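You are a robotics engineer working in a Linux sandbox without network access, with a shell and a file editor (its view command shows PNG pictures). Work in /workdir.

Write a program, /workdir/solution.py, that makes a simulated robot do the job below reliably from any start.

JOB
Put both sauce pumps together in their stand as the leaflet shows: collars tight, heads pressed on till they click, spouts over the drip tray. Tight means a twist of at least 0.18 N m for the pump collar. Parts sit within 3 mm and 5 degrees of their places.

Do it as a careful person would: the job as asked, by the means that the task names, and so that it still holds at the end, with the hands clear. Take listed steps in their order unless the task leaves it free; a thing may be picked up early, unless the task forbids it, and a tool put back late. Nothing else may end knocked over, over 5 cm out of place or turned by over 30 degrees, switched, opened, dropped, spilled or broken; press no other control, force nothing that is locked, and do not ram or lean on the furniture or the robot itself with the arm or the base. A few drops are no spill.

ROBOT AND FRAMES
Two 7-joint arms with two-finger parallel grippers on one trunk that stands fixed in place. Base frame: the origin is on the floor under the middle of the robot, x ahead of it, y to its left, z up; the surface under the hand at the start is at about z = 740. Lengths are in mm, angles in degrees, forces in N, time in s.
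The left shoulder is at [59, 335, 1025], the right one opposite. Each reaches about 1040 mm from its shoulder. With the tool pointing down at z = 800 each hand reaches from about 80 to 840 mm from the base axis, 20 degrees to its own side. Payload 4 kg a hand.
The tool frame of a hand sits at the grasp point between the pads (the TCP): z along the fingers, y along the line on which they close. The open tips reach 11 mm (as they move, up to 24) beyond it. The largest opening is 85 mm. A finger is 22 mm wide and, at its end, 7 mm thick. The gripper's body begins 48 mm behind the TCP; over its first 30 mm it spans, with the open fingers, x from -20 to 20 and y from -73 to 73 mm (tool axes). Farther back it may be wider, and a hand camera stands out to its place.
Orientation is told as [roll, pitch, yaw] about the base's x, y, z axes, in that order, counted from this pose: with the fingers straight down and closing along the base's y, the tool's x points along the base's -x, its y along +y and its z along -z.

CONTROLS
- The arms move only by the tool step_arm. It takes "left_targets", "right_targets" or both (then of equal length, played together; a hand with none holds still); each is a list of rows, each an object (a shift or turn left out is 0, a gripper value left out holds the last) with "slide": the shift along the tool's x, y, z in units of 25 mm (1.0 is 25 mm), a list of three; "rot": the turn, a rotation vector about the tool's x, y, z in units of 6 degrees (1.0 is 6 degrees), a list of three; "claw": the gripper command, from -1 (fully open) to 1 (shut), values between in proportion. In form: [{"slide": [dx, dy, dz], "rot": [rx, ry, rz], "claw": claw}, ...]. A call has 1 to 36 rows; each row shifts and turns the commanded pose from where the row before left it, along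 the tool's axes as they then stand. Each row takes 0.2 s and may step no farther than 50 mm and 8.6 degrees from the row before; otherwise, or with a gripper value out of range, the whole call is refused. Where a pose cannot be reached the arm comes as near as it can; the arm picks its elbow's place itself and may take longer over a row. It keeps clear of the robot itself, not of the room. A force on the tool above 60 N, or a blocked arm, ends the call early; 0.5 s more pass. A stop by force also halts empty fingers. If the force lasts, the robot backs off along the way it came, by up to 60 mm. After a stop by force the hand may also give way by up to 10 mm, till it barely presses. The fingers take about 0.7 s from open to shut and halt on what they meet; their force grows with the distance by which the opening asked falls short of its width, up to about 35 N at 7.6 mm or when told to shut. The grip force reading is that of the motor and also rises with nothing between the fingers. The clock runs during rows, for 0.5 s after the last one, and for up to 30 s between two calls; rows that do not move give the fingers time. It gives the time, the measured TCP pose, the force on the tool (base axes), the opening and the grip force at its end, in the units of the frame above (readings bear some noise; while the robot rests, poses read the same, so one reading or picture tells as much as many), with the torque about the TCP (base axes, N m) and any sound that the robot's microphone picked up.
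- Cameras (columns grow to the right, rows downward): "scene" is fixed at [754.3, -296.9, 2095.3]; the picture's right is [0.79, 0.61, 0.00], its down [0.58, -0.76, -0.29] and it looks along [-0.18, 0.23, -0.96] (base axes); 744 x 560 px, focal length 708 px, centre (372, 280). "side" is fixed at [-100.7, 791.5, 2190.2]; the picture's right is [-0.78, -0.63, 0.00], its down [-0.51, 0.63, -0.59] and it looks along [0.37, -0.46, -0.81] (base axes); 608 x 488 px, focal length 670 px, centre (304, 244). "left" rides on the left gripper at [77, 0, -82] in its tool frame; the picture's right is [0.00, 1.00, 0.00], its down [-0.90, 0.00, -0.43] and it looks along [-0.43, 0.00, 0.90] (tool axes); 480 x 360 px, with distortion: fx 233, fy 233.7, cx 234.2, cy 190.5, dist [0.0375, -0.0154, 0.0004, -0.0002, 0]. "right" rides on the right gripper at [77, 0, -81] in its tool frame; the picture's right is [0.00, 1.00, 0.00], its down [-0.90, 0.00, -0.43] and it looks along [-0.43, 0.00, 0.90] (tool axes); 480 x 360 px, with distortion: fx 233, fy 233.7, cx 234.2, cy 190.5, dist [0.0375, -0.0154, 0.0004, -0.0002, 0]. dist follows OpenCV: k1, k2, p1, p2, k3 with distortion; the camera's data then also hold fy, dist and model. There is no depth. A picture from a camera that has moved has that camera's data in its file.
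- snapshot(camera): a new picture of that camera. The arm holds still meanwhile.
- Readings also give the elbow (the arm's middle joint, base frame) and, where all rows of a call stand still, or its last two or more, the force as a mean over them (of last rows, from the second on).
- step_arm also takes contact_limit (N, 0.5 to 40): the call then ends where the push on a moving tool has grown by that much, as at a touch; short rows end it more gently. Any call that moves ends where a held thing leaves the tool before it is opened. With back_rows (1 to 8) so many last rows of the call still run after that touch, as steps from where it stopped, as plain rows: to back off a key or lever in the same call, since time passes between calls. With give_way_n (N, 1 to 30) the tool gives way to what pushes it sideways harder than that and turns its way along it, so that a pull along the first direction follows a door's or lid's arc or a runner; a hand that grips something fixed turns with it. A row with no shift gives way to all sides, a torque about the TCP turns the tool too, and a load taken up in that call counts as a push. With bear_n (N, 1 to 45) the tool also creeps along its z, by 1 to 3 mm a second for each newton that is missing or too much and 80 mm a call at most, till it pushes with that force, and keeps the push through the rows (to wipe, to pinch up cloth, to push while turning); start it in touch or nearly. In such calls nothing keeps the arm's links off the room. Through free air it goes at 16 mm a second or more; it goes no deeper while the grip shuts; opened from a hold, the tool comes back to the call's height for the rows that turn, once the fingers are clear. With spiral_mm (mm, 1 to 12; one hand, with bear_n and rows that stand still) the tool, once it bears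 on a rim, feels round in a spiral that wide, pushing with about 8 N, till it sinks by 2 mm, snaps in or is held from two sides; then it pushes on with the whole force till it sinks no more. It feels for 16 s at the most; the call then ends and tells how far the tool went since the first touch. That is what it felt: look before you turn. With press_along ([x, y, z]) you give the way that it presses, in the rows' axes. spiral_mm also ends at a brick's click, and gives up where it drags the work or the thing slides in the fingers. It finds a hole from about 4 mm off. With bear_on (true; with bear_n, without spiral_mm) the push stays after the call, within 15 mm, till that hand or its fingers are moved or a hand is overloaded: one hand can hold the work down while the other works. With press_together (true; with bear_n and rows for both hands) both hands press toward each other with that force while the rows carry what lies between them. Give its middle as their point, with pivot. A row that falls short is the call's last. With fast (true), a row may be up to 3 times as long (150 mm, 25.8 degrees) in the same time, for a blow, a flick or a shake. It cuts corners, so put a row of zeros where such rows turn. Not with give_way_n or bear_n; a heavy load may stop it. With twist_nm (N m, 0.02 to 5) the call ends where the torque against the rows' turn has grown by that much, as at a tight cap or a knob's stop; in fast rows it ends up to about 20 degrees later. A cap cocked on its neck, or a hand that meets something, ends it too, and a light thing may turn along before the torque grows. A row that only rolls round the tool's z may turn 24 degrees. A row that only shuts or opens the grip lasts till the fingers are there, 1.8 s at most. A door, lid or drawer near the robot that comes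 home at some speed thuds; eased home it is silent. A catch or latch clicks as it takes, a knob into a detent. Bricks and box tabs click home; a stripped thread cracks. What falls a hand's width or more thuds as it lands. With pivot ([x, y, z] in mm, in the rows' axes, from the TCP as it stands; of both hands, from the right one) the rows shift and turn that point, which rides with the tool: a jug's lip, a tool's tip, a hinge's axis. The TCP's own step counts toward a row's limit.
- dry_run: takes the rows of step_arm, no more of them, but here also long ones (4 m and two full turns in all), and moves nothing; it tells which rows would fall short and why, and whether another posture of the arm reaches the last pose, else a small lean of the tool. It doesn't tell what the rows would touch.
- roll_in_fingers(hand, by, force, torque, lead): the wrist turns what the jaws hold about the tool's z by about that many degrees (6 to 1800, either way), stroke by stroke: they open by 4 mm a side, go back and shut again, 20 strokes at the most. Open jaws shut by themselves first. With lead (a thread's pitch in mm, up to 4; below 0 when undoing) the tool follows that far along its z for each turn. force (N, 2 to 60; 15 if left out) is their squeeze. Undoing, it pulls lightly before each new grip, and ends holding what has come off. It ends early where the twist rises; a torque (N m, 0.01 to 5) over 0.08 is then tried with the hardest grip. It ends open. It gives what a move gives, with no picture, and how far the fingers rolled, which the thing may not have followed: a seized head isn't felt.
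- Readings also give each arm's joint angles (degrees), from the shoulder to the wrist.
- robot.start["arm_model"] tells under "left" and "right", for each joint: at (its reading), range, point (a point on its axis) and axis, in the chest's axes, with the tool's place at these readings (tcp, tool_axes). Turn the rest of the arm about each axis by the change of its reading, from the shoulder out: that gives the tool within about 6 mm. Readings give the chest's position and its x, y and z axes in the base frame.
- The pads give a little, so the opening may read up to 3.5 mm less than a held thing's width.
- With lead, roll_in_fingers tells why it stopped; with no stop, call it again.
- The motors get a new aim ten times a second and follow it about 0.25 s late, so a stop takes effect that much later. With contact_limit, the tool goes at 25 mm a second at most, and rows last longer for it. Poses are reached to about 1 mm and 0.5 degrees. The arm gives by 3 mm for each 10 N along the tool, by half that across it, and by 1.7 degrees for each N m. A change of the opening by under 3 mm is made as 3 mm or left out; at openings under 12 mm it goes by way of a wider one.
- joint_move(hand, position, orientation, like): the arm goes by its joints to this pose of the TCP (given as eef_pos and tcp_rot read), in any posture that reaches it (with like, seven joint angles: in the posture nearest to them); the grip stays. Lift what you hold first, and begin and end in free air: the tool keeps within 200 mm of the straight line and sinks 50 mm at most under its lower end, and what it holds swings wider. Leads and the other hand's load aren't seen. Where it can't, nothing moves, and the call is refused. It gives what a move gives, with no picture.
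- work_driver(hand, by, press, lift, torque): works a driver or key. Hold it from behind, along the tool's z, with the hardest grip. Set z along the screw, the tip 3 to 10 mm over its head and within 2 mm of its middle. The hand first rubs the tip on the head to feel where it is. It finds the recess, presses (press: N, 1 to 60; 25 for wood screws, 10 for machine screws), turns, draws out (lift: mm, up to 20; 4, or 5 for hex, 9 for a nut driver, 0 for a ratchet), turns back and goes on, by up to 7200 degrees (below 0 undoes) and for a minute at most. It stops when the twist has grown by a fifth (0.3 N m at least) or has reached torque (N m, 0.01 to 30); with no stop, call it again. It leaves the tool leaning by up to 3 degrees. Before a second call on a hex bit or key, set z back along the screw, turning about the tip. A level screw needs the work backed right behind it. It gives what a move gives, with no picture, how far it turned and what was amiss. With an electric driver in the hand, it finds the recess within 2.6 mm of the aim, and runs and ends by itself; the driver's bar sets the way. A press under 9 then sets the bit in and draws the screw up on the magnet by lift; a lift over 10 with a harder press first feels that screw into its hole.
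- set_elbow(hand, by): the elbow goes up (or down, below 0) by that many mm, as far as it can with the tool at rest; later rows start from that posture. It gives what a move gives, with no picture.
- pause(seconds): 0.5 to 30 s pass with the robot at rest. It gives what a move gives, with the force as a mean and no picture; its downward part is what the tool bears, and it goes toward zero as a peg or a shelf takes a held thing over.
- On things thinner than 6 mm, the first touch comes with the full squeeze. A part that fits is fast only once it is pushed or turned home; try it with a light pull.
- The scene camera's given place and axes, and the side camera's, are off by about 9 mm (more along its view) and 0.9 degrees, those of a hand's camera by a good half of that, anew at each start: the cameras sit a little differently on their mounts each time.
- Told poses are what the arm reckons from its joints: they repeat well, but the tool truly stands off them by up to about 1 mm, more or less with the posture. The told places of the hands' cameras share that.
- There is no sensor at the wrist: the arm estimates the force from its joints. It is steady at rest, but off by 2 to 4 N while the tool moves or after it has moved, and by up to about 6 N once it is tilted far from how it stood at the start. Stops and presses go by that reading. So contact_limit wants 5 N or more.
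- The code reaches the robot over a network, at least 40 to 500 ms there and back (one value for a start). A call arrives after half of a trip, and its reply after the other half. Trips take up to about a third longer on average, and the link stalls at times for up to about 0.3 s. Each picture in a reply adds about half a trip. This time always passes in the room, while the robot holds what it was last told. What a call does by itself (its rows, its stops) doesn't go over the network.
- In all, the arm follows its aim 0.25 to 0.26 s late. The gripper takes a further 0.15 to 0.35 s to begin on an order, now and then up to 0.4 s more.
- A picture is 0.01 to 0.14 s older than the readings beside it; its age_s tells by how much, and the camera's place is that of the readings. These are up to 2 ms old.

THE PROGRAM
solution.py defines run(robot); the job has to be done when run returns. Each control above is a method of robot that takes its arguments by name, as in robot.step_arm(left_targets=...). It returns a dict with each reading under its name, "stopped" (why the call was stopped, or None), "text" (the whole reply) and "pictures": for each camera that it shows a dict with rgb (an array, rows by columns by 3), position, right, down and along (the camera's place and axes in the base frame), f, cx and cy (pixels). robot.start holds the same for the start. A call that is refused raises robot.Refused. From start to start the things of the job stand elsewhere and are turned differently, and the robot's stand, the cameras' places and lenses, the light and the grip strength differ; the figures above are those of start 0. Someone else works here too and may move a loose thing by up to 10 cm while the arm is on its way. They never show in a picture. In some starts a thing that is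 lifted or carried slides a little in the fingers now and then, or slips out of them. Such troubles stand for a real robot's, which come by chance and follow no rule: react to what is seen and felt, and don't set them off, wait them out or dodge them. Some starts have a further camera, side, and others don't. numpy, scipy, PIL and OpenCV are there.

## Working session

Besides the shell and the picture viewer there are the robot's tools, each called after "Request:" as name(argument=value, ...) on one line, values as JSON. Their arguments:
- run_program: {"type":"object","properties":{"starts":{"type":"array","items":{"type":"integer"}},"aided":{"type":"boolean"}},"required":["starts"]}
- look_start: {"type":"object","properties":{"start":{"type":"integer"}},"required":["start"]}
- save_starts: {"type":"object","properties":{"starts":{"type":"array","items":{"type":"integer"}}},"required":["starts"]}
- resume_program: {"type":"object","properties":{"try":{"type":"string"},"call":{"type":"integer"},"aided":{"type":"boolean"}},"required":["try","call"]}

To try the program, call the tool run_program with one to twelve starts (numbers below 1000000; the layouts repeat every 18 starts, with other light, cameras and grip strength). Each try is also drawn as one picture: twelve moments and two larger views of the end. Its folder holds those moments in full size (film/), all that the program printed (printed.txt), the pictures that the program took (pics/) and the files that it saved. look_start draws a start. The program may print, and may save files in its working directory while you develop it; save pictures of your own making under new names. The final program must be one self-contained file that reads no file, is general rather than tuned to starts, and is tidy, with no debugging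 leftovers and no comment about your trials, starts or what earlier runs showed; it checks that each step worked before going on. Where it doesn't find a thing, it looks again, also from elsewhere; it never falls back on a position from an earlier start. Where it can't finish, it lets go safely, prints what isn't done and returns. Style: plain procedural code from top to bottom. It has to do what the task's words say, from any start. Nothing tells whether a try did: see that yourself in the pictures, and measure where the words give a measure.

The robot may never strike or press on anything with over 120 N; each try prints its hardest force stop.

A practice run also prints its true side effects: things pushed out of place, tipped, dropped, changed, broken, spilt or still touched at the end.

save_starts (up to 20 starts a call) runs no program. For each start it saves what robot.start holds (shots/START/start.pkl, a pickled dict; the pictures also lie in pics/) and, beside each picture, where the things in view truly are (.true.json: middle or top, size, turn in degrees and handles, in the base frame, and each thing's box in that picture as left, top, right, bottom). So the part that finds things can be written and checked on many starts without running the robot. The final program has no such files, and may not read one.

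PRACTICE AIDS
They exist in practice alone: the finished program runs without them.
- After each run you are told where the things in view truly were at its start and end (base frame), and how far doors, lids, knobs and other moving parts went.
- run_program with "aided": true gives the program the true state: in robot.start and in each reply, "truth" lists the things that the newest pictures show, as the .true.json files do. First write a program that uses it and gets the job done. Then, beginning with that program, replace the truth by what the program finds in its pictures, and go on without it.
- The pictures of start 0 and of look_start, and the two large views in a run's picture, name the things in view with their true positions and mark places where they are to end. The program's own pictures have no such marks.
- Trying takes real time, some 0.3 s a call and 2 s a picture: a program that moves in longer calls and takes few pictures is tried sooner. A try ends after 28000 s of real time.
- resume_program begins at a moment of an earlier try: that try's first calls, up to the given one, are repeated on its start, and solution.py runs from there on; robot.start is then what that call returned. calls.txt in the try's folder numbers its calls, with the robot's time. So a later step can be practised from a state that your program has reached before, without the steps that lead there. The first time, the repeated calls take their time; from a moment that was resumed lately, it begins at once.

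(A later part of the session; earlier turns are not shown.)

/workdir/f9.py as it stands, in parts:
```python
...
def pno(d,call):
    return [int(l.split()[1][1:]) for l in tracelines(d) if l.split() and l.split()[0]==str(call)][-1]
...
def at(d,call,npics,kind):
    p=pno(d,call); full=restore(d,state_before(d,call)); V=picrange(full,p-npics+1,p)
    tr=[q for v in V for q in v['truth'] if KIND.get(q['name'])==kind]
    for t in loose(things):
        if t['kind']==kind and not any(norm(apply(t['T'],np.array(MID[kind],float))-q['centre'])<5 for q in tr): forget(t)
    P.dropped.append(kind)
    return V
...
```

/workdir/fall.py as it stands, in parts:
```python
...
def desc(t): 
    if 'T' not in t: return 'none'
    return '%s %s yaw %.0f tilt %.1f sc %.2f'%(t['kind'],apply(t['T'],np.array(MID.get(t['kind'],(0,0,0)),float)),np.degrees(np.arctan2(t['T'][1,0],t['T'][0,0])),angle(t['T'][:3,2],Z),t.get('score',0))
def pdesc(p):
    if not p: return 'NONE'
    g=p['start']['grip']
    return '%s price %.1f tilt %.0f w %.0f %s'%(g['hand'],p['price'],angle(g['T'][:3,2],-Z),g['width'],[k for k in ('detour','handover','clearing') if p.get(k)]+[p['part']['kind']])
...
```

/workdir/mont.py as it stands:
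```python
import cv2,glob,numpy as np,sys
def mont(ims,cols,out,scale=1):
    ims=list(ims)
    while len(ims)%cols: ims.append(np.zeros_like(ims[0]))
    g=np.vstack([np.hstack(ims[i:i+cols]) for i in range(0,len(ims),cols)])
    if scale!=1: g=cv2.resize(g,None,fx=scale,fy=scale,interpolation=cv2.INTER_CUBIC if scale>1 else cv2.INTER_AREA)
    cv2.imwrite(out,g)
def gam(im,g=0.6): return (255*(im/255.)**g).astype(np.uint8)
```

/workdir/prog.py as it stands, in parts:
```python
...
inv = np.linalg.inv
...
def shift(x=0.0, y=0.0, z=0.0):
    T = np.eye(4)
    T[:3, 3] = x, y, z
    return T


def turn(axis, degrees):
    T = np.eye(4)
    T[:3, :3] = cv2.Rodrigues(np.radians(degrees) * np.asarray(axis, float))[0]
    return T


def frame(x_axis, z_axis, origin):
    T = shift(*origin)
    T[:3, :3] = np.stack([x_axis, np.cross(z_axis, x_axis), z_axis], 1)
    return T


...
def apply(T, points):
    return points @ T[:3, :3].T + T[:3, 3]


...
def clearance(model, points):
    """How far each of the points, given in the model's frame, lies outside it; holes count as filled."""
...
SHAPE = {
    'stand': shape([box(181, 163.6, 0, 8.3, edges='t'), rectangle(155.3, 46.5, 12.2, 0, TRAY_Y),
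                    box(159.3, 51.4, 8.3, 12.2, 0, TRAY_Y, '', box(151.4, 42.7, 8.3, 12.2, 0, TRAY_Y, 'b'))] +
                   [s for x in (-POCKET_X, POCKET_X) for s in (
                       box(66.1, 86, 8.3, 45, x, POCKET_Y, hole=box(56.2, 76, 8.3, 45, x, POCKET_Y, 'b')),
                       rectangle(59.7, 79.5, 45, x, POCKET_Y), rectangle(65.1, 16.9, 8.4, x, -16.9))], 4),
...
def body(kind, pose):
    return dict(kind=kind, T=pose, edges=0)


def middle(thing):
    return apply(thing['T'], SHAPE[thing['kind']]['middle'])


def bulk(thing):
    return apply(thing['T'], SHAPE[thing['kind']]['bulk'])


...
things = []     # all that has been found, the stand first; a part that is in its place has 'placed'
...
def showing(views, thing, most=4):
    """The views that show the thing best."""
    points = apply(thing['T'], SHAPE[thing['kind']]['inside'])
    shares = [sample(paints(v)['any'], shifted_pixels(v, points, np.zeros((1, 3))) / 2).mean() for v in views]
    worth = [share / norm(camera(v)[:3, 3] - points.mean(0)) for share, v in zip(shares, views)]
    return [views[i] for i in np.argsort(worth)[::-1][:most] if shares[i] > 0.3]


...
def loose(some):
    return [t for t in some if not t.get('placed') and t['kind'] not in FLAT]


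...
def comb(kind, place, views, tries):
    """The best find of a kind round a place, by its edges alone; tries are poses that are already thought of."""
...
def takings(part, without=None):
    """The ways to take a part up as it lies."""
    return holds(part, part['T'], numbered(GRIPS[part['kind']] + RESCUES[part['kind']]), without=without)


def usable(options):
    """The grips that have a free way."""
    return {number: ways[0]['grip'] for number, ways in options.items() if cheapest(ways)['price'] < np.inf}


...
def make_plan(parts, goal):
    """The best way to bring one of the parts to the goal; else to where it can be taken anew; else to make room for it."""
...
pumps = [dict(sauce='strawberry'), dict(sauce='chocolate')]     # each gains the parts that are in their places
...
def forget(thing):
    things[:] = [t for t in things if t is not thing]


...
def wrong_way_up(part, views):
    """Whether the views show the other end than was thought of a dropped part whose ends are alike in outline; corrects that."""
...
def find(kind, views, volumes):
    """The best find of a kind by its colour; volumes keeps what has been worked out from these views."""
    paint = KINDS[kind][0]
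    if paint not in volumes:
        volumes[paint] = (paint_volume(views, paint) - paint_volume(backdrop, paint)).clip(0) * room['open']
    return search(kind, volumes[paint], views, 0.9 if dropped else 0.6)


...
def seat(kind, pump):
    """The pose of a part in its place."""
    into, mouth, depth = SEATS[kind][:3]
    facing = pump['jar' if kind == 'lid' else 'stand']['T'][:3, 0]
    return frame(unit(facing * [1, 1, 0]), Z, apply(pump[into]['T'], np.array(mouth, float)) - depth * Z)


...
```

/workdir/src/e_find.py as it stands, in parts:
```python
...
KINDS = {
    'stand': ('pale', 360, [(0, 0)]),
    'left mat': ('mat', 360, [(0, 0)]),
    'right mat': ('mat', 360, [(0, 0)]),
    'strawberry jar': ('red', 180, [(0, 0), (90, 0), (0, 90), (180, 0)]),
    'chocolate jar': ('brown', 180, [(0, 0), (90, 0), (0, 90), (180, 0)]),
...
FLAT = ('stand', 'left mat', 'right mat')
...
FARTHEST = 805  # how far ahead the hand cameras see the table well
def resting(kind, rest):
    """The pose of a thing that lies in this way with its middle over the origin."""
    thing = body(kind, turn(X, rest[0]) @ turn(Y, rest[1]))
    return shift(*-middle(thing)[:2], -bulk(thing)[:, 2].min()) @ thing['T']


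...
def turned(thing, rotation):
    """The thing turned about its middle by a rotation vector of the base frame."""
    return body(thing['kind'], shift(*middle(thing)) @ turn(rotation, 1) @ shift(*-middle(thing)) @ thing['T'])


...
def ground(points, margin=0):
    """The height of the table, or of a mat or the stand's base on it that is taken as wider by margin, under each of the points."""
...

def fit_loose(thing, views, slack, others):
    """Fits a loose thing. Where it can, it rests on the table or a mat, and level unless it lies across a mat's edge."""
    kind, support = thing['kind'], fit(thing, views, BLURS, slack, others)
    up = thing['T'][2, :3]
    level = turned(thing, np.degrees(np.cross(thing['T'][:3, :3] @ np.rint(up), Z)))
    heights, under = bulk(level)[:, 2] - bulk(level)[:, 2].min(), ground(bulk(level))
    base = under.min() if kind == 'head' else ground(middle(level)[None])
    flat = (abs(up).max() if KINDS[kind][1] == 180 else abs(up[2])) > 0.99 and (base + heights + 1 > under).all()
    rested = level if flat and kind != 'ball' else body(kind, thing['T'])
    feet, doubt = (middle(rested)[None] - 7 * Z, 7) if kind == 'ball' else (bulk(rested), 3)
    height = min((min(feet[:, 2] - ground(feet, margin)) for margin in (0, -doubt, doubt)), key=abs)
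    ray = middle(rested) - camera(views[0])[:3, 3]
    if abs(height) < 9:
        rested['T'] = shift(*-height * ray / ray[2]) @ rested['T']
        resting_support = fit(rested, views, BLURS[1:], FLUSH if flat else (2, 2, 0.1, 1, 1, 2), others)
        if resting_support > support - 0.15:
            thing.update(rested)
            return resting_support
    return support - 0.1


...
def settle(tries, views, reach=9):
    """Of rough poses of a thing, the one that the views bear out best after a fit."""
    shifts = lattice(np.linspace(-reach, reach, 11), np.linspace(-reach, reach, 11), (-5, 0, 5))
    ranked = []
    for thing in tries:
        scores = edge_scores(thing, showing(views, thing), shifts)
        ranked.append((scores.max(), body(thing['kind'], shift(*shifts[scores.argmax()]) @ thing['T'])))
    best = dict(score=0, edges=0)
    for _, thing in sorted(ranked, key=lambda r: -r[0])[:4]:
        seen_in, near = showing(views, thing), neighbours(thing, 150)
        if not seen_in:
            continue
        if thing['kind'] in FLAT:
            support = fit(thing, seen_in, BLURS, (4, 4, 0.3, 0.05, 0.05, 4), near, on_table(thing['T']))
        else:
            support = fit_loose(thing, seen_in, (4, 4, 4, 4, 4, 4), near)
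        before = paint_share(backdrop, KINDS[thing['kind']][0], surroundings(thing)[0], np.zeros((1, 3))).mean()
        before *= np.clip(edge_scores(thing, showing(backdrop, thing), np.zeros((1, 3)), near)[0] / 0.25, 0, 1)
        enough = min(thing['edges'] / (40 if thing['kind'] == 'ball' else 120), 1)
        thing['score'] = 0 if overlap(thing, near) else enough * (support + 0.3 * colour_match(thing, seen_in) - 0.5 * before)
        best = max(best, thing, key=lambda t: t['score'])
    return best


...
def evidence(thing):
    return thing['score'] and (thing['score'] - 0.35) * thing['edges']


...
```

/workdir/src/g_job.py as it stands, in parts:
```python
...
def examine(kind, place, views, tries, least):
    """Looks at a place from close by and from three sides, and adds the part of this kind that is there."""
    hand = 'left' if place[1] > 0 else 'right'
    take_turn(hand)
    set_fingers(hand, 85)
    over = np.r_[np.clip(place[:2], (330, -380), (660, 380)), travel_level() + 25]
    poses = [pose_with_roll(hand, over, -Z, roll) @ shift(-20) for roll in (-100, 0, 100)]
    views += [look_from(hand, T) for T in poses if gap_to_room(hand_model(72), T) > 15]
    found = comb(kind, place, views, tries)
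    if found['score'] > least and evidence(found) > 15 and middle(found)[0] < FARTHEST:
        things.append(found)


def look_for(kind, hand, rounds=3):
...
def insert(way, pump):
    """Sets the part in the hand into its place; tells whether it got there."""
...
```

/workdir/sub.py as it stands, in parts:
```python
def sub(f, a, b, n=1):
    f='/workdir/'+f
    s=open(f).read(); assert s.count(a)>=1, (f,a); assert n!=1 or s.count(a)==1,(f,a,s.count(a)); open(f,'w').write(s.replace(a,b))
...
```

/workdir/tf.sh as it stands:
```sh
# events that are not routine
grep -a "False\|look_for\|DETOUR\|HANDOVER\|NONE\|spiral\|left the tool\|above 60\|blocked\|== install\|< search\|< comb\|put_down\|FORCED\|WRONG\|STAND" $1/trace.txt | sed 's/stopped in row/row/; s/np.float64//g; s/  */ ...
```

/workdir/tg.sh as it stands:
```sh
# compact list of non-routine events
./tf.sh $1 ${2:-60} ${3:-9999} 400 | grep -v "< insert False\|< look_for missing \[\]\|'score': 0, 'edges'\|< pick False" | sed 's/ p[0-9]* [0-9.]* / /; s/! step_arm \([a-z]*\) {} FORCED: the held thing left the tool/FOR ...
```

```bash
cd /workdir && cat f18.py f9.py && cat dev.py && cat force.json && ls runs | tail -30
```

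```text
from f9 import *
_s=P.settle
def settle2(tries,views,reach=9):
    r=_s(tries,views,reach)
    if r['score']>.5 and show: print('    ',desc(r),r['edges'],'ev %.0f'%evidence(r))
    return r
P.settle=settle2
ims=[]
for d,c1,c2,kind in [('028_start224',706,713,'tray'),('028_start229',564,572,'tray')]:
    show=False
    V=at(d,c1,7,kind); [forget(t) for t in loose(things) if t['kind']==kind]; t=find(kind,V,{}); print(desc(t))
    V=at(d,c2,pno(d,c2)-pno(d,c1)+7,kind); [forget(t) for t in loose(things) if t['kind']==kind]; show=True
    u=comb(kind,middle(t),V,[t]); print(desc(u))
    ims+=[zoom(v,middle(t),(400,300),1.5,things=[u]) for v in showing(V,u)[:3]]
sheet(ims,3)
from fall import *
def tracelines(d): return [l for l in open(glob.glob('runs/'+d)[0]+'/trace.txt',errors='ignore')]
def pno(d,call):
    return [int(l.split()[1][1:]) for l in tracelines(d) if l.split() and l.split()[0]==str(call)][-1]
def state_before(d,call):
    return max(n for n in (int(re.findall(r'state(\d+)',f)[0]) for f in glob.glob('runs/'+d+'/state*.pkl')) if n<=call)
import re
def at(d,call,npics,kind):
    p=pno(d,call); full=restore(d,state_before(d,call)); V=picrange(full,p-npics+1,p)
    tr=[q for v in V for q in v['truth'] if KIND.get(q['name'])==kind]
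    for t in loose(things):
        if t['kind']==kind and not any(norm(apply(t['T'],np.array(MID[kind],float))-q['centre'])<5 for q in tr): forget(t)
    P.dropped.append(kind)
    return V
if __name__=='__main__':
    ims=[]
    for d,call,n,kind in [('025_start209',601,7,'head'),('025_start209',668,7,'head'),('025_start210',211,7,'barrel'),('025_start210',232,7,'barrel'),('025_start211',619,14,'head'),('025_start209',774,7,'head')]:
        V=at(d,call,n,kind); t=find(kind,V,{}); S=showing(V,t); print(desc(t),t['edges'],len(S))
        ims.append(zoom(S[0],middle(t),(400,300),2,things=[t]))
    V=at('025_start209',732,17,'head'); t=body('head',shift(437,-94,763))
    ims+=[zoom(v,(437,-94,763),(400,300),2.5) for v in showing(V,t)[:2]]
    sheet(ims,4)


# ======== development wrapper
import pickle, time as _time, os as _os, json as _json, traceback as _tb
np.set_printoptions(suppress=True, linewidth=200, precision=1)
_run = run
LOG = []
INHAND = []
_TR = open('trace.txt', 'w')
_S = dict(depth=0, pics=0, truth=[], base=0, resumed=False)
_KIND = {'pump stand':'stand','jar lid':'lid','pump barrel':'barrel','valve ball':'ball','pump plunger':'plunger','pump collar':'collar','pump head':'head','drip tray':'tray','strawberry jar':'strawberry jar','chocolate jar':'chocolate jar'}
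_MID = {'stand':(0,0,22.5),'lid':(0,0,12),'barrel':(0,0,46.5),'ball':(0,0,0),'plunger':(0,0,51),'collar':(0,0,13.3),'head':(0,-36,13.3),'tray':(0,0,9.5),'strawberry jar':(0,0,39),'chocolate jar':(0,0,39)}
def _n(): return len(LOG) - 1 + _S['base']
def tr(*a, out=False):
    s = '%4d p%-3d %6.1f ' % (_n(), _S['pics'], reading.get('time', 0)) + '  ' * _S['depth'] + ' '.join(str(x) for x in a)
    _TR.write(s + '\n'); _TR.flush()
    if out: print(s)
def _d(t):
    if t is None or 'T' not in t: return str(t)
    k = t['kind']; c = apply(t['T'], np.array(_MID.get(k, (0, 0, 0)), float))
    yaw = np.degrees(np.arctan2(t['T'][1, 0], t['T'][0, 0]))
    s = '%s %s yaw %.0f tilt %.1f sc %.2f' % (k, c, yaw, angle(t['T'][:3, 2], Z), t.get('score', 0))
    c2 = [q for q in _S['truth'] or [] if _KIND.get(q['name']) == k]
    if c2:
        q = min(c2, key=lambda q: norm(np.array(q['centre']) - c))
        s += ' | err %s tyaw %s ttilt %s' % (c - q['centre'], q.get('yaw'), q.get('tilt'))
    return s
def _forced(rb, kw):
    h = held['hand']; rows = kw.get(h + '_targets')
    if not rows or len(rows) < 6: return rb.step_arm(**kw)
    k = int(_S['rng'].integers(1, min(12, len(rows) - 2))); _S['drop'] = False
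    r = rb.step_arm(**{h + '_targets': rows[:k] + [dict(rows[k], claw=-1.0)] + rows[k + 1:k + 3]})
    r = dict(r, **rb.step_arm(**{h + '_targets': [{'claw': 1.0}, {}]})); r['stopped'] = 'FORCED: the held thing left the tool'
    return r
_pk = pick
def pick(part, way):
    r = _pk(part, way)
    if r and _os.path.exists('/workdir/force.json') and _S.get('fresh'):
        _S['fresh'] = False
        _S['drop'] = _S['rng'].random() < _json.load(open('/workdir/force.json')).get(part['kind'].split()[-1], 0)
    return r
def _wrap(rb):
    class W:
        start = rb.start
        Refused = rb.Refused
        def __getattr__(self, name):
            def f(**kw):
                r = _forced(rb, kw) if name == 'step_arm' and _S.get('drop') and held else getattr(rb, name)(**kw)
                LOG.append((name, kw, {k: ({c: {a: b for a, b in p.items() if a != 'rgb'} for c, p in v.items()} if k == 'pictures' else v) for k, v in r.items()}))
                if name == 'snapshot':
                    _S['pics'] += 1
                    _S['truth'] = r.get('truth', [])
                txt = r.get('text', '')
                heard = [l for l in txt.split('\n') if 'heard' in l]
                if r.get('stopped') or heard or name in ('roll_in_fingers', 'set_elbow') or 'bear_n' in kw:
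                    h = kw.get('hand') or ('left' if 'left_targets' in kw else 'right')
                    tr('!', name, h, {k: v for k, v in kw.items() if 'targets' not in k and k not in ('hand', 'press_along')}, str(r.get('stopped'))[:90], heard, r.get(h + '_eef_pos'), 'F', r.get(h + '_contact_force'), 'w', r.get(h + '_width'))
                return r
            return f
    return W()
def _trace(name, before=None, after=None):
    g = globals(); f = g[name]
    def w(*a, **k):
        if before: tr('>', name, before(*a, **k))
        _S['depth'] += 1; c = _time.process_time()
        try: r = f(*a, **k)
        finally: _S['depth'] -= 1
        if after: tr('<', name, after(r, *a, **k), '' if _time.process_time() - c < 2 else 'cpu %.0f' % (_time.process_time() - c))
        return r
    g[name] = w
def _plan(p):
    if not p: return 'NONE'
    g = p['start']['grip']
    return '%s price %.1f tilt %.0f w %.0f %s at %s' % (g['hand'], p['price'], angle(g['T'][:3, 2], -Z), g['width'], 'CLEARING DETOUR ' + p['part']['kind'] if p.get('clearing') else 'DETOUR' if p.get('detour') else 'HANDOVER' if p.get('handover') else '', middle(p['part']))
_trace('refit', None, lambda r, t, *a, **k: '%s %s' % (r, _d(t)))
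_trace('search', None, lambda r, *a: _d(r))
_trace('comb', None, lambda r, k, p, *a: '%s edges %s at %s' % (_d(r), r['edges'], p))
_trace('make_plan', None, lambda r, *a: _plan(r))
_f0 = fit_in_hand
def fit_in_hand(*a, **k):
    h0 = held['sits'].copy(); r = _f0(*a, **k); c = SHAPE[held['part']['kind']]['middle']
    INHAND.append((_S['pics'], held['part']['kind'], h0, held['point'], held['sits'].copy()))
    tr('in hand', 'moved(tool)', apply(held['sits'], c) - apply(h0, c), motion(held['sits'] @ inv(h0))[3:], 'w', reading[held['hand'] + '_width'], _d(held['part']))
    return r
for _name in ('pick', 'insert', 'tighten', 'put_down', 'ball_inside', 'in_place'):
    _trace(_name, lambda *a, **k: '', lambda r, *a, **k: str(r) + ' w %s %s' % (reading['left_width'], reading['right_width']))
_trace('aim_spout', None, lambda r, p: _d(p['head']))
_fs, _ww = follow_stand, wrong_way_up
def follow_stand(*a):
    r = _fs(*a)
    if r: tr('STAND MOVED', _d(things[0]), out=True)
    return r
def wrong_way_up(part, views):
    r = _ww(part, views)
    if r: tr('WRONG WAY UP, now', _d(part), out=True)
    return r
_trace('unscrew', lambda *a: '')
_trace('look_for', lambda *a, **k: 'missing %s' % missing(), lambda r, *a, **k: 'missing %s' % missing())
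_trace('hand_over', lambda *a: '', lambda r, *a: str(held.get('hand')))
_trace('calibrate_cameras', None, lambda r: _d(r) + ' ' + str([mount[h][:3, 3] for h in HANDS] + [bias[h][:3, 3] for h in HANDS]))
_STATE = ('things', 'room', 'mount', 'bias', 'wood', 'aim', 'held', 'pumps', 'backdrop', 'dropped')
_install = install
def install(kind, pump):
    if _S['resumed'] and kind.split()[-1] in pump: return
    pickle.dump({k: globals()[k] for k in _STATE if k != 'backdrop'}, open('state%d.pkl' % _n(), 'wb'))
    if not _os.path.exists('backdrop.pkl'): pickle.dump([{k: v[k] for k in ('hand', 'K', 'own', 'tool', 'paints', 'lines', 'rgb', 'fingers')} for v in backdrop], open('backdrop.pkl', 'wb'))
    tr('== install', kind)
    n, t = _n(), reading['time']; _S['fresh'] = True
    _install(kind, pump)
    _S['sum'] = _S.get('sum', '') + ' %s:%d' % (kind[:3], reading['time'] - t)
def run(rb):
    global prepare
    t0 = _time.time(); _S['rng'] = np.random.default_rng(int(abs(sum(rb.start['left_eef_pos']) + sum(rb.start['right_eef_pos'])) * 10) + int(np.asarray(rb.start['pictures']['scene']['rgb']).sum() % 9973) if 'scene' in rb.start.get('pictures', {}) else 1)
    LOG.append(('start', {}, {k: v for k, v in rb.start.items() if k != 'pictures'}))
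    if rb.start['time'] > 1 and _os.path.exists('/workdir/resume.json'):
        d, n, _ = min(_json.load(open('/workdir/resume.json')), key=lambda e: abs(e[2] - rb.start['time']))
        st = pickle.load(open('%s/state%d.pkl' % (d, n), 'rb'))
        st['backdrop'] = pickle.load(open(d + '/backdrop.pkl', 'rb'))
        _S['base'], _S['resumed'] = n, True
        def prepare():
            globals().update(st)
            for p, s in zip(pumps, ('strawberry', 'chocolate')): p['sauce'] = s
    try:
        _run(_wrap(rb))
    except Exception:
        tr(_tb.format_exc()); raise
    finally:
        pickle.dump(LOG, open('log.pkl', 'wb')); pickle.dump(INHAND, open('inhand.pkl', 'wb'))
        print(_S.get('sum', ''), '| real', round(_time.time() - t0), 'cpu', round(_time.process_time()), 'calls', len(LOG))
{"jar":0.2,"lid":0.25,"barrel":0.25,"ball":0.2,"plunger":0.25,"collar":0.35,"head":0.3,"tray":0.45}
024_start203
024_start204
024_start205
024_start206
024_start207
024_start208
025_start209
025_start210
025_start211
025_start212
025_start213
025_start214
025_start215
025_start216
025_start217
026_start3
026_start8
027_start218
027_start219
027_start220
027_start221
028_start222
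028_start223
028_start224
028_start225
028_start226
028_start227
028_start228
028_start229
028_start230
```

```bash
cd /workdir && cp -r src /tmp/src_028 && cat fall.py off.py && time python3 f18.py
```

```text
# offline: restore the state of a run at an install, and its later pictures
from off import *
def restore(d,n):
    d=glob.glob('/workdir/runs/'+d)[0]
    st=pickle.load(open(f'{d}/state{n}.pkl','rb'))
    for k in ('things','pumps','dropped'): getattr(P,k)[:]=st[k]
    for k in ('room','mount','bias','wood','aim','held'): getattr(P,k).clear(); getattr(P,k).update(st[k])
    P.backdrop[:]=pickle.load(open(d+'/backdrop.pkl','rb'))
    P.misses.clear()
    return d
def picrange(d,a,b): return load_run(d,lambda i:a-1<=i<=b-1)[0]
def desc(t): 
    if 'T' not in t: return 'none'
    return '%s %s yaw %.0f tilt %.1f sc %.2f'%(t['kind'],apply(t['T'],np.array(MID.get(t['kind'],(0,0,0)),float)),np.degrees(np.arctan2(t['T'][1,0],t['T'][0,0])),angle(t['T'][:3,2],Z),t.get('score',0))
def pdesc(p):
    if not p: return 'NONE'
    g=p['start']['grip']
    return '%s price %.1f tilt %.0f w %.0f %s'%(g['hand'],p['price'],angle(g['T'][:3,2],-Z),g['width'],[k for k in ('detour','handover','clearing') if p.get(k)]+[p['part']['kind']])
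def sheet(ims,cols=4,f='v/a.png'):
    ims=list(ims)+[0*ims[0]]*(-len(ims)%cols)
    cv2.imwrite(f,np.vstack([np.hstack(ims[i:i+cols]) for i in range(0,len(ims),cols)]))
# offline helpers: load program pieces and recorded runs
import glob,pickle,json,time,sys,os
src=''.join(open(f).read()+'\n' for f in sorted(glob.glob('/workdir/src/*.py')))
open('/workdir/prog.py','w').write(src)
import prog as P
from prog import *
from mont import mont,gam
KIND={'pump stand':'stand','jar lid':'lid','pump barrel':'barrel','valve ball':'ball','pump plunger':'plunger','pump collar':'collar','pump head':'head','drip tray':'tray','strawberry jar':'strawberry jar','chocolate jar':'chocolate jar'}
MID={'stand':(0,0,22.5),'lid':(0,0,12),'barrel':(0,0,46.5),'ball':(0,0,0),'plunger':(0,0,51),'collar':(0,0,13.3),'head':(0,-36,13.3),'tray':(0,0,9.5),'strawberry jar':(0,0,39),'chocolate jar':(0,0,39)}
def rundir(s): return sorted(glob.glob(f'/workdir/runs/*_start{s}'))[-1]
def load_run(d,only=None,make=True):
    L=pickle.load(open(d+'/log.pkl','rb')); files=[f for f in sorted(glob.glob(d+'/pics/*.png')) if not os.path.basename(f).startswith('000')]
    views=[];i=0;truth={}
    for n,k,r in L:
        if n=='snapshot':
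            f=files[i]; i+=1; h=k['camera']
            if h in HANDS and (only is None or only(i-1)):
                p=dict(r['pictures'][h]); p['rgb']=cv2.imread(f)[:,:,::-1].copy()
                v=make_view(p,h,P.tool(h),P.reading[h+'_width']); v['file']=f; v['truth']=r.get('truth'); views.append(v)
        elif n!='dry_run': P.reading.update(r)
        for t in r.get('truth',[]):
            if t['name'] in KIND: truth[(t['name'],t['centre'][1]>0 and 'stand' not in t['name'])]=t
    return views,list(truth.values())
def truth_body(t):
    k=KIND[t['name']]; b=body(k,shift(*t['centre'])@turn(Z,t['yaw'])@shift(*(-np.array(MID[k])))); b['truth']=t
    if k=='stand': b['T'][2,3]=740
    return b
def draw(view,things,scale=2,g=.6,others=()):
    im=cv2.resize(gam(view['rgb'][:,:,::-1],g),None,fx=scale,fy=scale,interpolation=cv2.INTER_CUBIC)
    for t in things:
        _,uv,_=visible_edges(view,t,others)
        for u,v in (uv+.5)*scale-.5: cv2.circle(im,(int(u*8),int(v*8)),5,(0,255,0),-1,cv2.LINE_AA,3)
    return im
def crop(view,thing,size=240,scale=3,others=(),g=.6,things=None):
    im=draw(view,things or [thing],scale,g,others); c=project(view,apply(inv(camera(view))@thing['T'],SHAPE[thing['kind']]['inside'].mean(0)))
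    return cv2.getRectSubPix(im,(size,size),tuple(float(x) for x in c*scale))
np.set_printoptions(suppress=True,linewidth=200,precision=2)
def pic(d,n):
    """view of the n-th picture (1-based, as pN in trace) with the mounts of that run"""
    st=pickle.load(open(sorted(glob.glob(d+'/state*.pkl'))[0],'rb')); mount.update(st['mount']); bias.update(st['bias']); wood.update(st['wood'])
    return load_run(d,lambda i:i==n-1)[0][0]
def zoom(v,point,size=300,scale=3,g=.5,things=()):
    im=draw(v,things,scale,g); c=project(v,apply(inv(camera(v)),np.array(point,float)))
    return cv2.getRectSubPix(im,(size,size) if np.isscalar(size) else size,tuple(float(x) for x in c*scale))
tray [ 301.2  -339.72  759.56] yaw 26 tilt 0.0 sc 0.89
     tray [ 301.62 -338.89  762.66] yaw 26 tilt 9.4 sc 0.87 640 ev 330
     tray [ 301.86 -339.48  761.66] yaw -154 tilt 168.6 sc 0.87 617 ev 322
     tray [ 301.92 -337.28  765.35] yaw -155 tilt 15.2 sc 0.51 595 ev 98
     tray [ 299.21 -342.18  767.39] yaw -156 tilt 164.0 sc 0.59 681 ev 166
     tray [ 301.68 -339.03  762.78] yaw 26 tilt 10.5 sc 0.90 617 ev 337
     tray [ 301.81 -339.37  760.87] yaw -154 tilt 169.5 sc 0.89 617 ev 335
     tray [ 301.81 -339.37  760.9 ] yaw -154 tilt 169.4 sc 0.89 617 ev 334
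tray [ 301.81 -339.37  760.87] yaw -154 tilt 169.5 sc 0.89
tray [ 352.08 -213.    759.47] yaw 77 tilt 0.0 sc 0.78
     tray [ 353.08 -212.85  759.55] yaw 78 tilt 0.0 sc 0.75 597 ev 236
     tray [ 353.41 -213.01  766.  ] yaw -103 tilt 12.6 sc 0.83 635 ev 303
     tray [ 352.91 -212.94  761.41] yaw 77 tilt 169.9 sc 0.81 569 ev 260
     tray [ 351.72 -211.6   770.67] yaw -106 tilt 164.5 sc 0.58 638 ev 146
     tray [ 353.2  -213.01  763.27] yaw -103 tilt 11.8 sc 0.91 636 ev 356
     tray [ 353.22 -212.99  763.51] yaw -103 tilt 12.5 sc 0.91 635 ev 355
     tray [ 353.66 -213.12  762.01] yaw -103 tilt 167.5 sc 0.89 634 ev 344
     tray [ 353.64 -213.09  761.51] yaw -103 tilt 167.5 sc 0.91 635 ev 353
tray [ 353.2  -213.01  763.27] yaw -103 tilt 11.8 sc 0.91
real	0m16.098s
user	0m15.670s
sys	0m0.570s
```

```bash
cd /workdir && cat f2.py | head -60; ./tg.sh runs/028_start229 555 600; ./tg.sh runs/028_start224 700 730
```

```text
# synthetic fallen poses: how often is there no plan?
from fall import *
import re
P.feasible=lambda plan: True
seed=int(sys.argv[1]); N=int(sys.argv[2]); only=sys.argv[3:] 
rng=np.random.default_rng(seed)
runs=[d for d in sorted(glob.glob('runs/022_*')+glob.glob('runs/024_*'))]
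inst=[]
for d in runs:
    for l in open(d+'/trace.txt',errors='ignore'):
        if '== install' in l: inst.append((d.split('/')[-1],int(l.split()[0]),l.split('install ')[1].strip()))
if only: inst=[i for i in inst if any(o in i[2] for o in only)]
def drop(part,rng):
    kind=part['kind']; rests=KINDS[kind][2]; rest=rests[rng.integers(len(rests))]
    a=middle(part); b=things[0]['T'][:3,3]
    for _ in range(200):
        p=a+(b-a)*rng.uniform(0,.8)+rng.normal(0,35,3)
        T=shift(p[0],p[1],0)@turn(Z,rng.uniform(0,360))@resting(kind,rest)@shift(z=2*(kind=='ball'))
        t=body(kind,T); pts=bulk(t)
        t['T']=shift(z=(ground(pts)-pts[:,2]).max()+2*(kind=='ball'))@t['T']; pts=bulk(t)
        if pts[:,1].min()<room['wall']+1 or pts[:,0].min()<room['near'] or np.ptp(ground(pts[pts[:,2]<pts[:,2].min()+4]))>0: continue
        if len(room['clutter']) and cKDTree(room['clutter'][:,:2]).query(pts[:,:2])[0].min()<8: continue
        if all(clearance(SHAPE[o['kind']],apply(inv(o['T']),pts)).min()>-0.3 for o in things if o is not part): return t['T'],rest
    return None,None
for _ in range(N):
    d,n,kind=inst[rng.integers(len(inst))]; restore(d,n)
    parts=[t for t in things if t['kind']==kind and not t.get('placed')]
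    part=parts[rng.integers(len(parts))]; T,rest=drop(part,rng)
    if T is None: continue
    part['T']=T
    pump=[p for p in pumps if kind.split()[-1] not in p and ('jar' not in kind or p['sauce'] in kind)][-1 if kind!='tray' else 0]
    c=time.time(); plan=make_plan([part],shift(z=SEATS[kind][3])@seat(kind,pump))
    near=min((t for t in things if t is not part),key=lambda o:clearance(SHAPE[o['kind']],apply(inv(o['T']),bulk(part)[bulk(part)[:,2]>752-4*(kind=='ball')-8*(T[2,3]<750)])).min() if 'mat' not in o['kind'] else 1e3)
    print(d,n,kind.split()[-1],rest,middle(part).round(),pdesc(plan),'near',near['kind'],round(clearance(SHAPE[near['kind']],apply(inv(near['T']),bulk(part))).min()),'t %.0f'%(time.time()-c),flush=True)
    if not plan or plan.get('clearing'): pickle.dump(dict(things=things,room=room,part=part,pump=pump,d=d,n=n),open('/tmp/none_%s_%d.pkl'%(seed,_),'wb'))
 564 search tray [ 352 -213. 759] yaw 77 tilt 0 sc 0.78 | err [-1 -0. 0] tyaw 77 ttilt 0
 572 comb tray [ 353 -213. 763] yaw -103 tilt 11 sc 0.91 | err [-0 -0. 4] tyaw 77 ttilt 0 edges 636 at [ 352 -213. 758]
 572 make_plan NONE 
 706 search tray [ 301 -339 759] yaw 26 tilt 0 sc 0.89 | err [ 0 -0 0] tyaw 26 ttilt 0 
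 713 comb tray [ 301 -339 760] yaw -154 tilt 169 sc 0.89 | err [ 0 -0 1] tyaw 26 ttilt 0 edges 617 at [ 301 -339 758]
 713 make_plan NONE 
```

```bash
cd /workdir && cat > f19.py <<'EOF'
from f9 import *
P.feasible=lambda plan: True
for d,c1,c2,kind in [('028_start224',706,713,'tray'),('028_start229',564,572,'tray')]:
    V=at(d,c1,7,kind); [forget(t) for t in loose(things) if t['kind']==kind]; t=find(kind,V,{}); print(desc(t))
    V=at(d,c2,pno(d,c2)-pno(d,c1)+7,kind); [forget(t) for t in loose(things) if t['kind']==kind]
    u=comb(kind,middle(t),V,[t]); print(desc(u))
    for m in things[1:3]: print(m['kind'],apply(inv(m['T']),middle(t)),SHAPE[m['kind']]['half'][0])
    for q in (t,u):
        things.append(q); print('  ',desc(q),pdesc(make_plan([q],seat(kind,pumps[0]))), len(takings(q)), len(usable(takings(q))), wrong_way_up(dict(q),showing(V,q))); forget(q)
EOF
time python3 f19.py
```

```text
tray [ 301.2  -339.72  759.56] yaw 26 tilt 0.0 sc 0.89
tray [ 301.81 -339.37  760.87] yaw -154 tilt 169.5 sc 0.89
left mat [-138.37 -535.     18.72] [164.  103.5   5. ]
right mat [-139.4   -44.92   18.81] [164.  103.5   5. ]
   tray [ 301.2  -339.72  759.56] yaw 26 tilt 0.0 sc 0.89 right price 20.4 tilt 15 w 41 ['detour', 'tray'] 4 4 False
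   tray [ 301.81 -339.37  760.87] yaw -154 tilt 169.5 sc 0.89 NONE 6 0 True
tray [ 352.08 -213.    759.47] yaw 77 tilt 0.0 sc 0.78
tray [ 353.2  -213.01  763.27] yaw -103 tilt 11.8 sc 0.91
left mat [-157.86 -402.73   18.35] [164.  103.5   5. ]
right mat [-126.13   72.58   18.44] [164.  103.5   5. ]
   tray [ 352.08 -213.    759.47] yaw 77 tilt 0.0 sc 0.78 right price 19.2 tilt 0 w 41 ['detour', 'tray'] 8 6 False
   tray [ 353.2  -213.01  763.27] yaw -103 tilt 11.8 sc 0.91 NONE 4 0 False
real	0m21.080s
user	0m20.497s
sys	0m0.609s
```

```bash
cd /workdir && cat > /tmp/e1.py <<'EOF'
import sys; sys.path.insert(0,'/workdir')
from sub import *
f='/workdir/src/e_find.py'
sub(f,'''    """The thing turned about its middle by a rotation vector of the base frame."""
    return body(thing['kind'], shift(*middle(thing)) @ turn(rotation, 1) @ shift(*-middle(thing)) @ thing['T'])
''','''    """The thing turned about its middle by a rotation vector of the base frame; a ball always counts as upright."""
    spin = turn(rotation, thing['kind'] != 'ball')
    return body(thing['kind'], shift(*middle(thing)) @ spin @ shift(*-middle(thing)) @ thing['T'])
''')
sub(f,'''def fit_loose(thing, views, slack, others):''','''def would_topple(thing, others):
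    """Whether the thing's middle lies beside all the points at which something bears it."""
    points = bulk(thing)
    gaps = np.min([points[:, 2] - ground(points)] + [clearance(SHAPE[o['kind']], apply(inv(o['T']), points)) for o in others], 0)
    feet = cv2.convexHull(np.float32(points[gaps < max(gaps.min(), 0) + 3, :2]))
    return cv2.pointPolygonTest(feet, middle(thing)[:2], True) < -6


def fit_loose(thing, views, slack, others):''')
sub(f,'''            support = fit_loose(thing, seen_in, (4, 4, 4, 4, 4, 4), near)
''','''            support = fit_loose(thing, seen_in, (4, 4, 4, 4, 4, 4), near) - 0.25 * would_topple(thing, near)
''')
f='/workdir/src/g_job.py'
sub(f,'''    if found['score'] > least and evidence(found) > 15 and middle(found)[0] < FARTHEST:
        things.append(found)
''','''    if found['score'] > least and evidence(found) > 15 and middle(found)[0] < FARTHEST:
        wrong_way_up(found, showing(views, found))
        things.append(found)
''')
EOF
python3 /tmp/e1.py; cat > f20.py <<'EOF'
from off import *
for k in KINDS:
    if k in FLAT: continue
    for r in KINDS[k][2]:
        t=body(k,shift(500,0,740)@resting(k,r)); print(k,r,would_topple(t,[]),SHAPE[k]['middle'])
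EOF
python3 f20.py; python3 f18.py
```

```text
tray [ 301.2  -339.72  759.56] yaw 26 tilt 0.0 sc 0.89
     tray [ 301.62 -338.89  762.66] yaw 26 tilt 9.4 sc 0.87 640 ev 330
     tray [ 301.86 -339.48  761.66] yaw -154 tilt 168.6 sc 0.87 617 ev 322
     tray [ 301.92 -337.28  765.35] yaw -155 tilt 15.2 sc 0.51 595 ev 98
     tray [ 299.21 -342.18  767.39] yaw -156 tilt 164.0 sc 0.59 681 ev 166
     tray [ 301.68 -339.03  762.78] yaw 26 tilt 10.5 sc 0.90 617 ev 337
     tray [ 301.81 -339.37  760.87] yaw -154 tilt 169.5 sc 0.89 617 ev 335
     tray [ 301.81 -339.37  760.9 ] yaw -154 tilt 169.4 sc 0.89 617 ev 334
tray [ 301.81 -339.37  760.87] yaw -154 tilt 169.5 sc 0.89
tray [ 352.08 -213.    759.47] yaw 77 tilt 0.0 sc 0.78
     tray [ 353.08 -212.85  759.55] yaw 78 tilt 0.0 sc 0.75 597 ev 236
     tray [ 353.41 -213.01  766.  ] yaw -103 tilt 12.6 sc 0.83 635 ev 303
     tray [ 352.91 -212.94  761.41] yaw 77 tilt 169.9 sc 0.81 569 ev 260
     tray [ 351.72 -211.6   770.67] yaw -106 tilt 164.5 sc 0.58 638 ev 146
     tray [ 353.2  -213.01  763.27] yaw -103 tilt 11.8 sc 0.91 636 ev 356
     tray [ 353.22 -212.99  763.51] yaw -103 tilt 12.5 sc 0.91 635 ev 355
     tray [ 353.66 -213.12  762.01] yaw -103 tilt 167.5 sc 0.89 634 ev 344
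     tray [ 353.64 -213.09  761.51] yaw -103 tilt 167.5 sc 0.91 635 ev 353
tray [ 353.2  -213.01  763.27] yaw -103 tilt 11.8 sc 0.91Traceback (most recent call last):
  File "/tmp/e1.py", line 4, in <module>
    sub(f,'''    """The thing turned about its middle by a rotation vector of the base frame."""
    ~~~^^^^^^^^^^^^^^^^^^^^^^^^^^^^^^^^^^^^^^^^^^^^^^^^^^^^^^^^^^^^^^^^^^^^^^^^^^^^^^^^^^^^^^^^^
        return body(thing['kind'], shift(*middle(thing)) @ turn(rotation, 1) @ shift(*-middle(thing)) @ thing['T'])
        ^^^^^^^^^^^^^^^^^^^^^^^^^^^^^^^^^^^^^^^^^^^^^^^^^^^^^^^^^^^^^^^^^^^^^^^^^^^^^^^^^^^^^^^^^^^^^^^^^^^^^^^^^^^
    ...<2 lines>...
        return body(thing['kind'], shift(*middle(thing)) @ spin @ shift(*-middle(thing)) @ thing['T'])
        ^^^^^^^^^^^^^^^^^^^^^^^^^^^^^^^^^^^^^^^^^^^^^^^^^^^^^^^^^^^^^^^^^^^^^^^^^^^^^^^^^^^^^^^^^^^^^^
    ''')
    ^^^^
  File "/workdir/sub.py", line 3, in sub
    s=open(f).read(); assert s.count(a)>=1, (f,a); assert n!=1 or s.count(a)==1,(f,a,s.count(a)); open(f,'w').write(s.replace(a,b))
      ~~~~^^^
FileNotFoundError: [Errno 2] No such file or directory: '/workdir//workdir/src/e_find.py'
Traceback (most recent call last):
  File "/workdir/f20.py", line 5, in <module>
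    t=body(k,shift(500,0,740)@resting(k,r)); print(k,r,would_topple(t,[]),SHAPE[k]['middle'])
                                                       ^^^^^^^^^^^^
NameError: name 'would_topple' is not defined
```

```bash
cd /workdir && cat sub.py && sed -i "s#'/workdir/src/#'src/#" /tmp/e1.py && python3 /tmp/e1.py; python3 f20.py; python3 f18.py
```

```text
def sub(f, a, b, n=1):
    f='/workdir/'+f
    s=open(f).read(); assert s.count(a)>=1, (f,a); assert n!=1 or s.count(a)==1,(f,a,s.count(a)); open(f,'w').write(s.replace(a,b))
def between(f, a, b, new):
    f='/workdir/'+f
    s=open(f).read(); i=s.index(a); j=s.index(b,i+1) if b else len(s); open(f,'w').write(s[:i]+new+s[j:])
strawberry jar (0, 0) False [-0.    0.   33.55]
strawberry jar (90, 0) False [-0.    0.   33.55]
strawberry jar (0, 90) False [-0.    0.   33.55]
strawberry jar (180, 0) False [-0.    0.   33.55]
chocolate jar (0, 0) False [-0.    0.   33.55]
chocolate jar (90, 0) False [-0.    0.   33.55]
chocolate jar (0, 90) False [-0.    0.   33.55]
chocolate jar (180, 0) False [-0.    0.   33.55]
tray (0, 0) False [0.  0.  8.5]
tray (90, 0) False [0.  0.  8.5]
tray (180, 0) False [0.  0.  8.5]
lid (0, 0) False [0.   0.   6.35]
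lid (180, 0) False [0.   0.   6.35]
head (0, 0) True [ -0.   -18.4   15.36]
head (180, 0) False [ -0.   -18.4   15.36]
head (0, 76) True [ -0.   -18.4   15.36]
head (0, -76) True [ -0.   -18.4   15.36]
barrel (0, 0) False [ 0.    0.   53.77]
barrel (87, 0) False [ 0.    0.   53.77]
barrel (180, 0) False [ 0.    0.   53.77]
collar (0, 0) False [ 0.   0.  13.3]
collar (90, 0) False [ 0.   0.  13.3]
collar (180, 0) False [ 0.   0.  13.3]
plunger (0, 0) False [-0.   -0.   52.03]
plunger (84, 0) False [-0.   -0.   52.03]
ball (0, 0) False [ 0. -0.  0.]
tray [ 301.2  -339.72  759.56] yaw 26 tilt 0.0 sc 0.89
     tray [ 301.62 -338.89  762.66] yaw 26 tilt 9.4 sc 0.62 640 ev 170
     tray [ 301.46 -339.19  757.58] yaw 26 tilt 180.0 sc 0.76 703 ev 291
     tray [ 301.67 -339.08  760.21] yaw 26 tilt 171.8 sc 0.88 646 ev 340
     tray [ 301.7  -339.1   760.52] yaw 26 tilt 171.6 sc 0.87 647 ev 333
     tray [ 301.68 -339.03  762.83] yaw 26 tilt 10.6 sc 0.64 616 ev 181
     tray [ 301.67 -339.03  762.8 ] yaw 26 tilt 10.6 sc 0.65 616 ev 182
tray [ 301.67 -339.08  760.21] yaw 26 tilt 171.8 sc 0.88
tray [ 352.11 -213.01  759.49] yaw 77 tilt 0.0 sc 0.78
     tray [ 353.34 -212.91  759.56] yaw 77 tilt 0.0 sc 0.74 593 ev 234
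     tray [ 354.15 -213.08  757.53] yaw 76 tilt 180.0 sc 0.78 596 ev 254
     tray [ 352.93 -212.94  761.37] yaw 77 tilt 169.6 sc 0.57 568 ev 125
     tray [ 353.71 -213.01  757.56] yaw 77 tilt 180.0 sc 0.77 596 ev 251
     tray [ 353.22 -213.    763.53] yaw -103 tilt 12.4 sc 0.66 635 ev 197
     tray [ 353.22 -213.    763.52] yaw -103 tilt 12.5 sc 0.66 634 ev 196
tray [ 354.15 -213.08  757.53] yaw 76 tilt 180.0 sc 0.78
```

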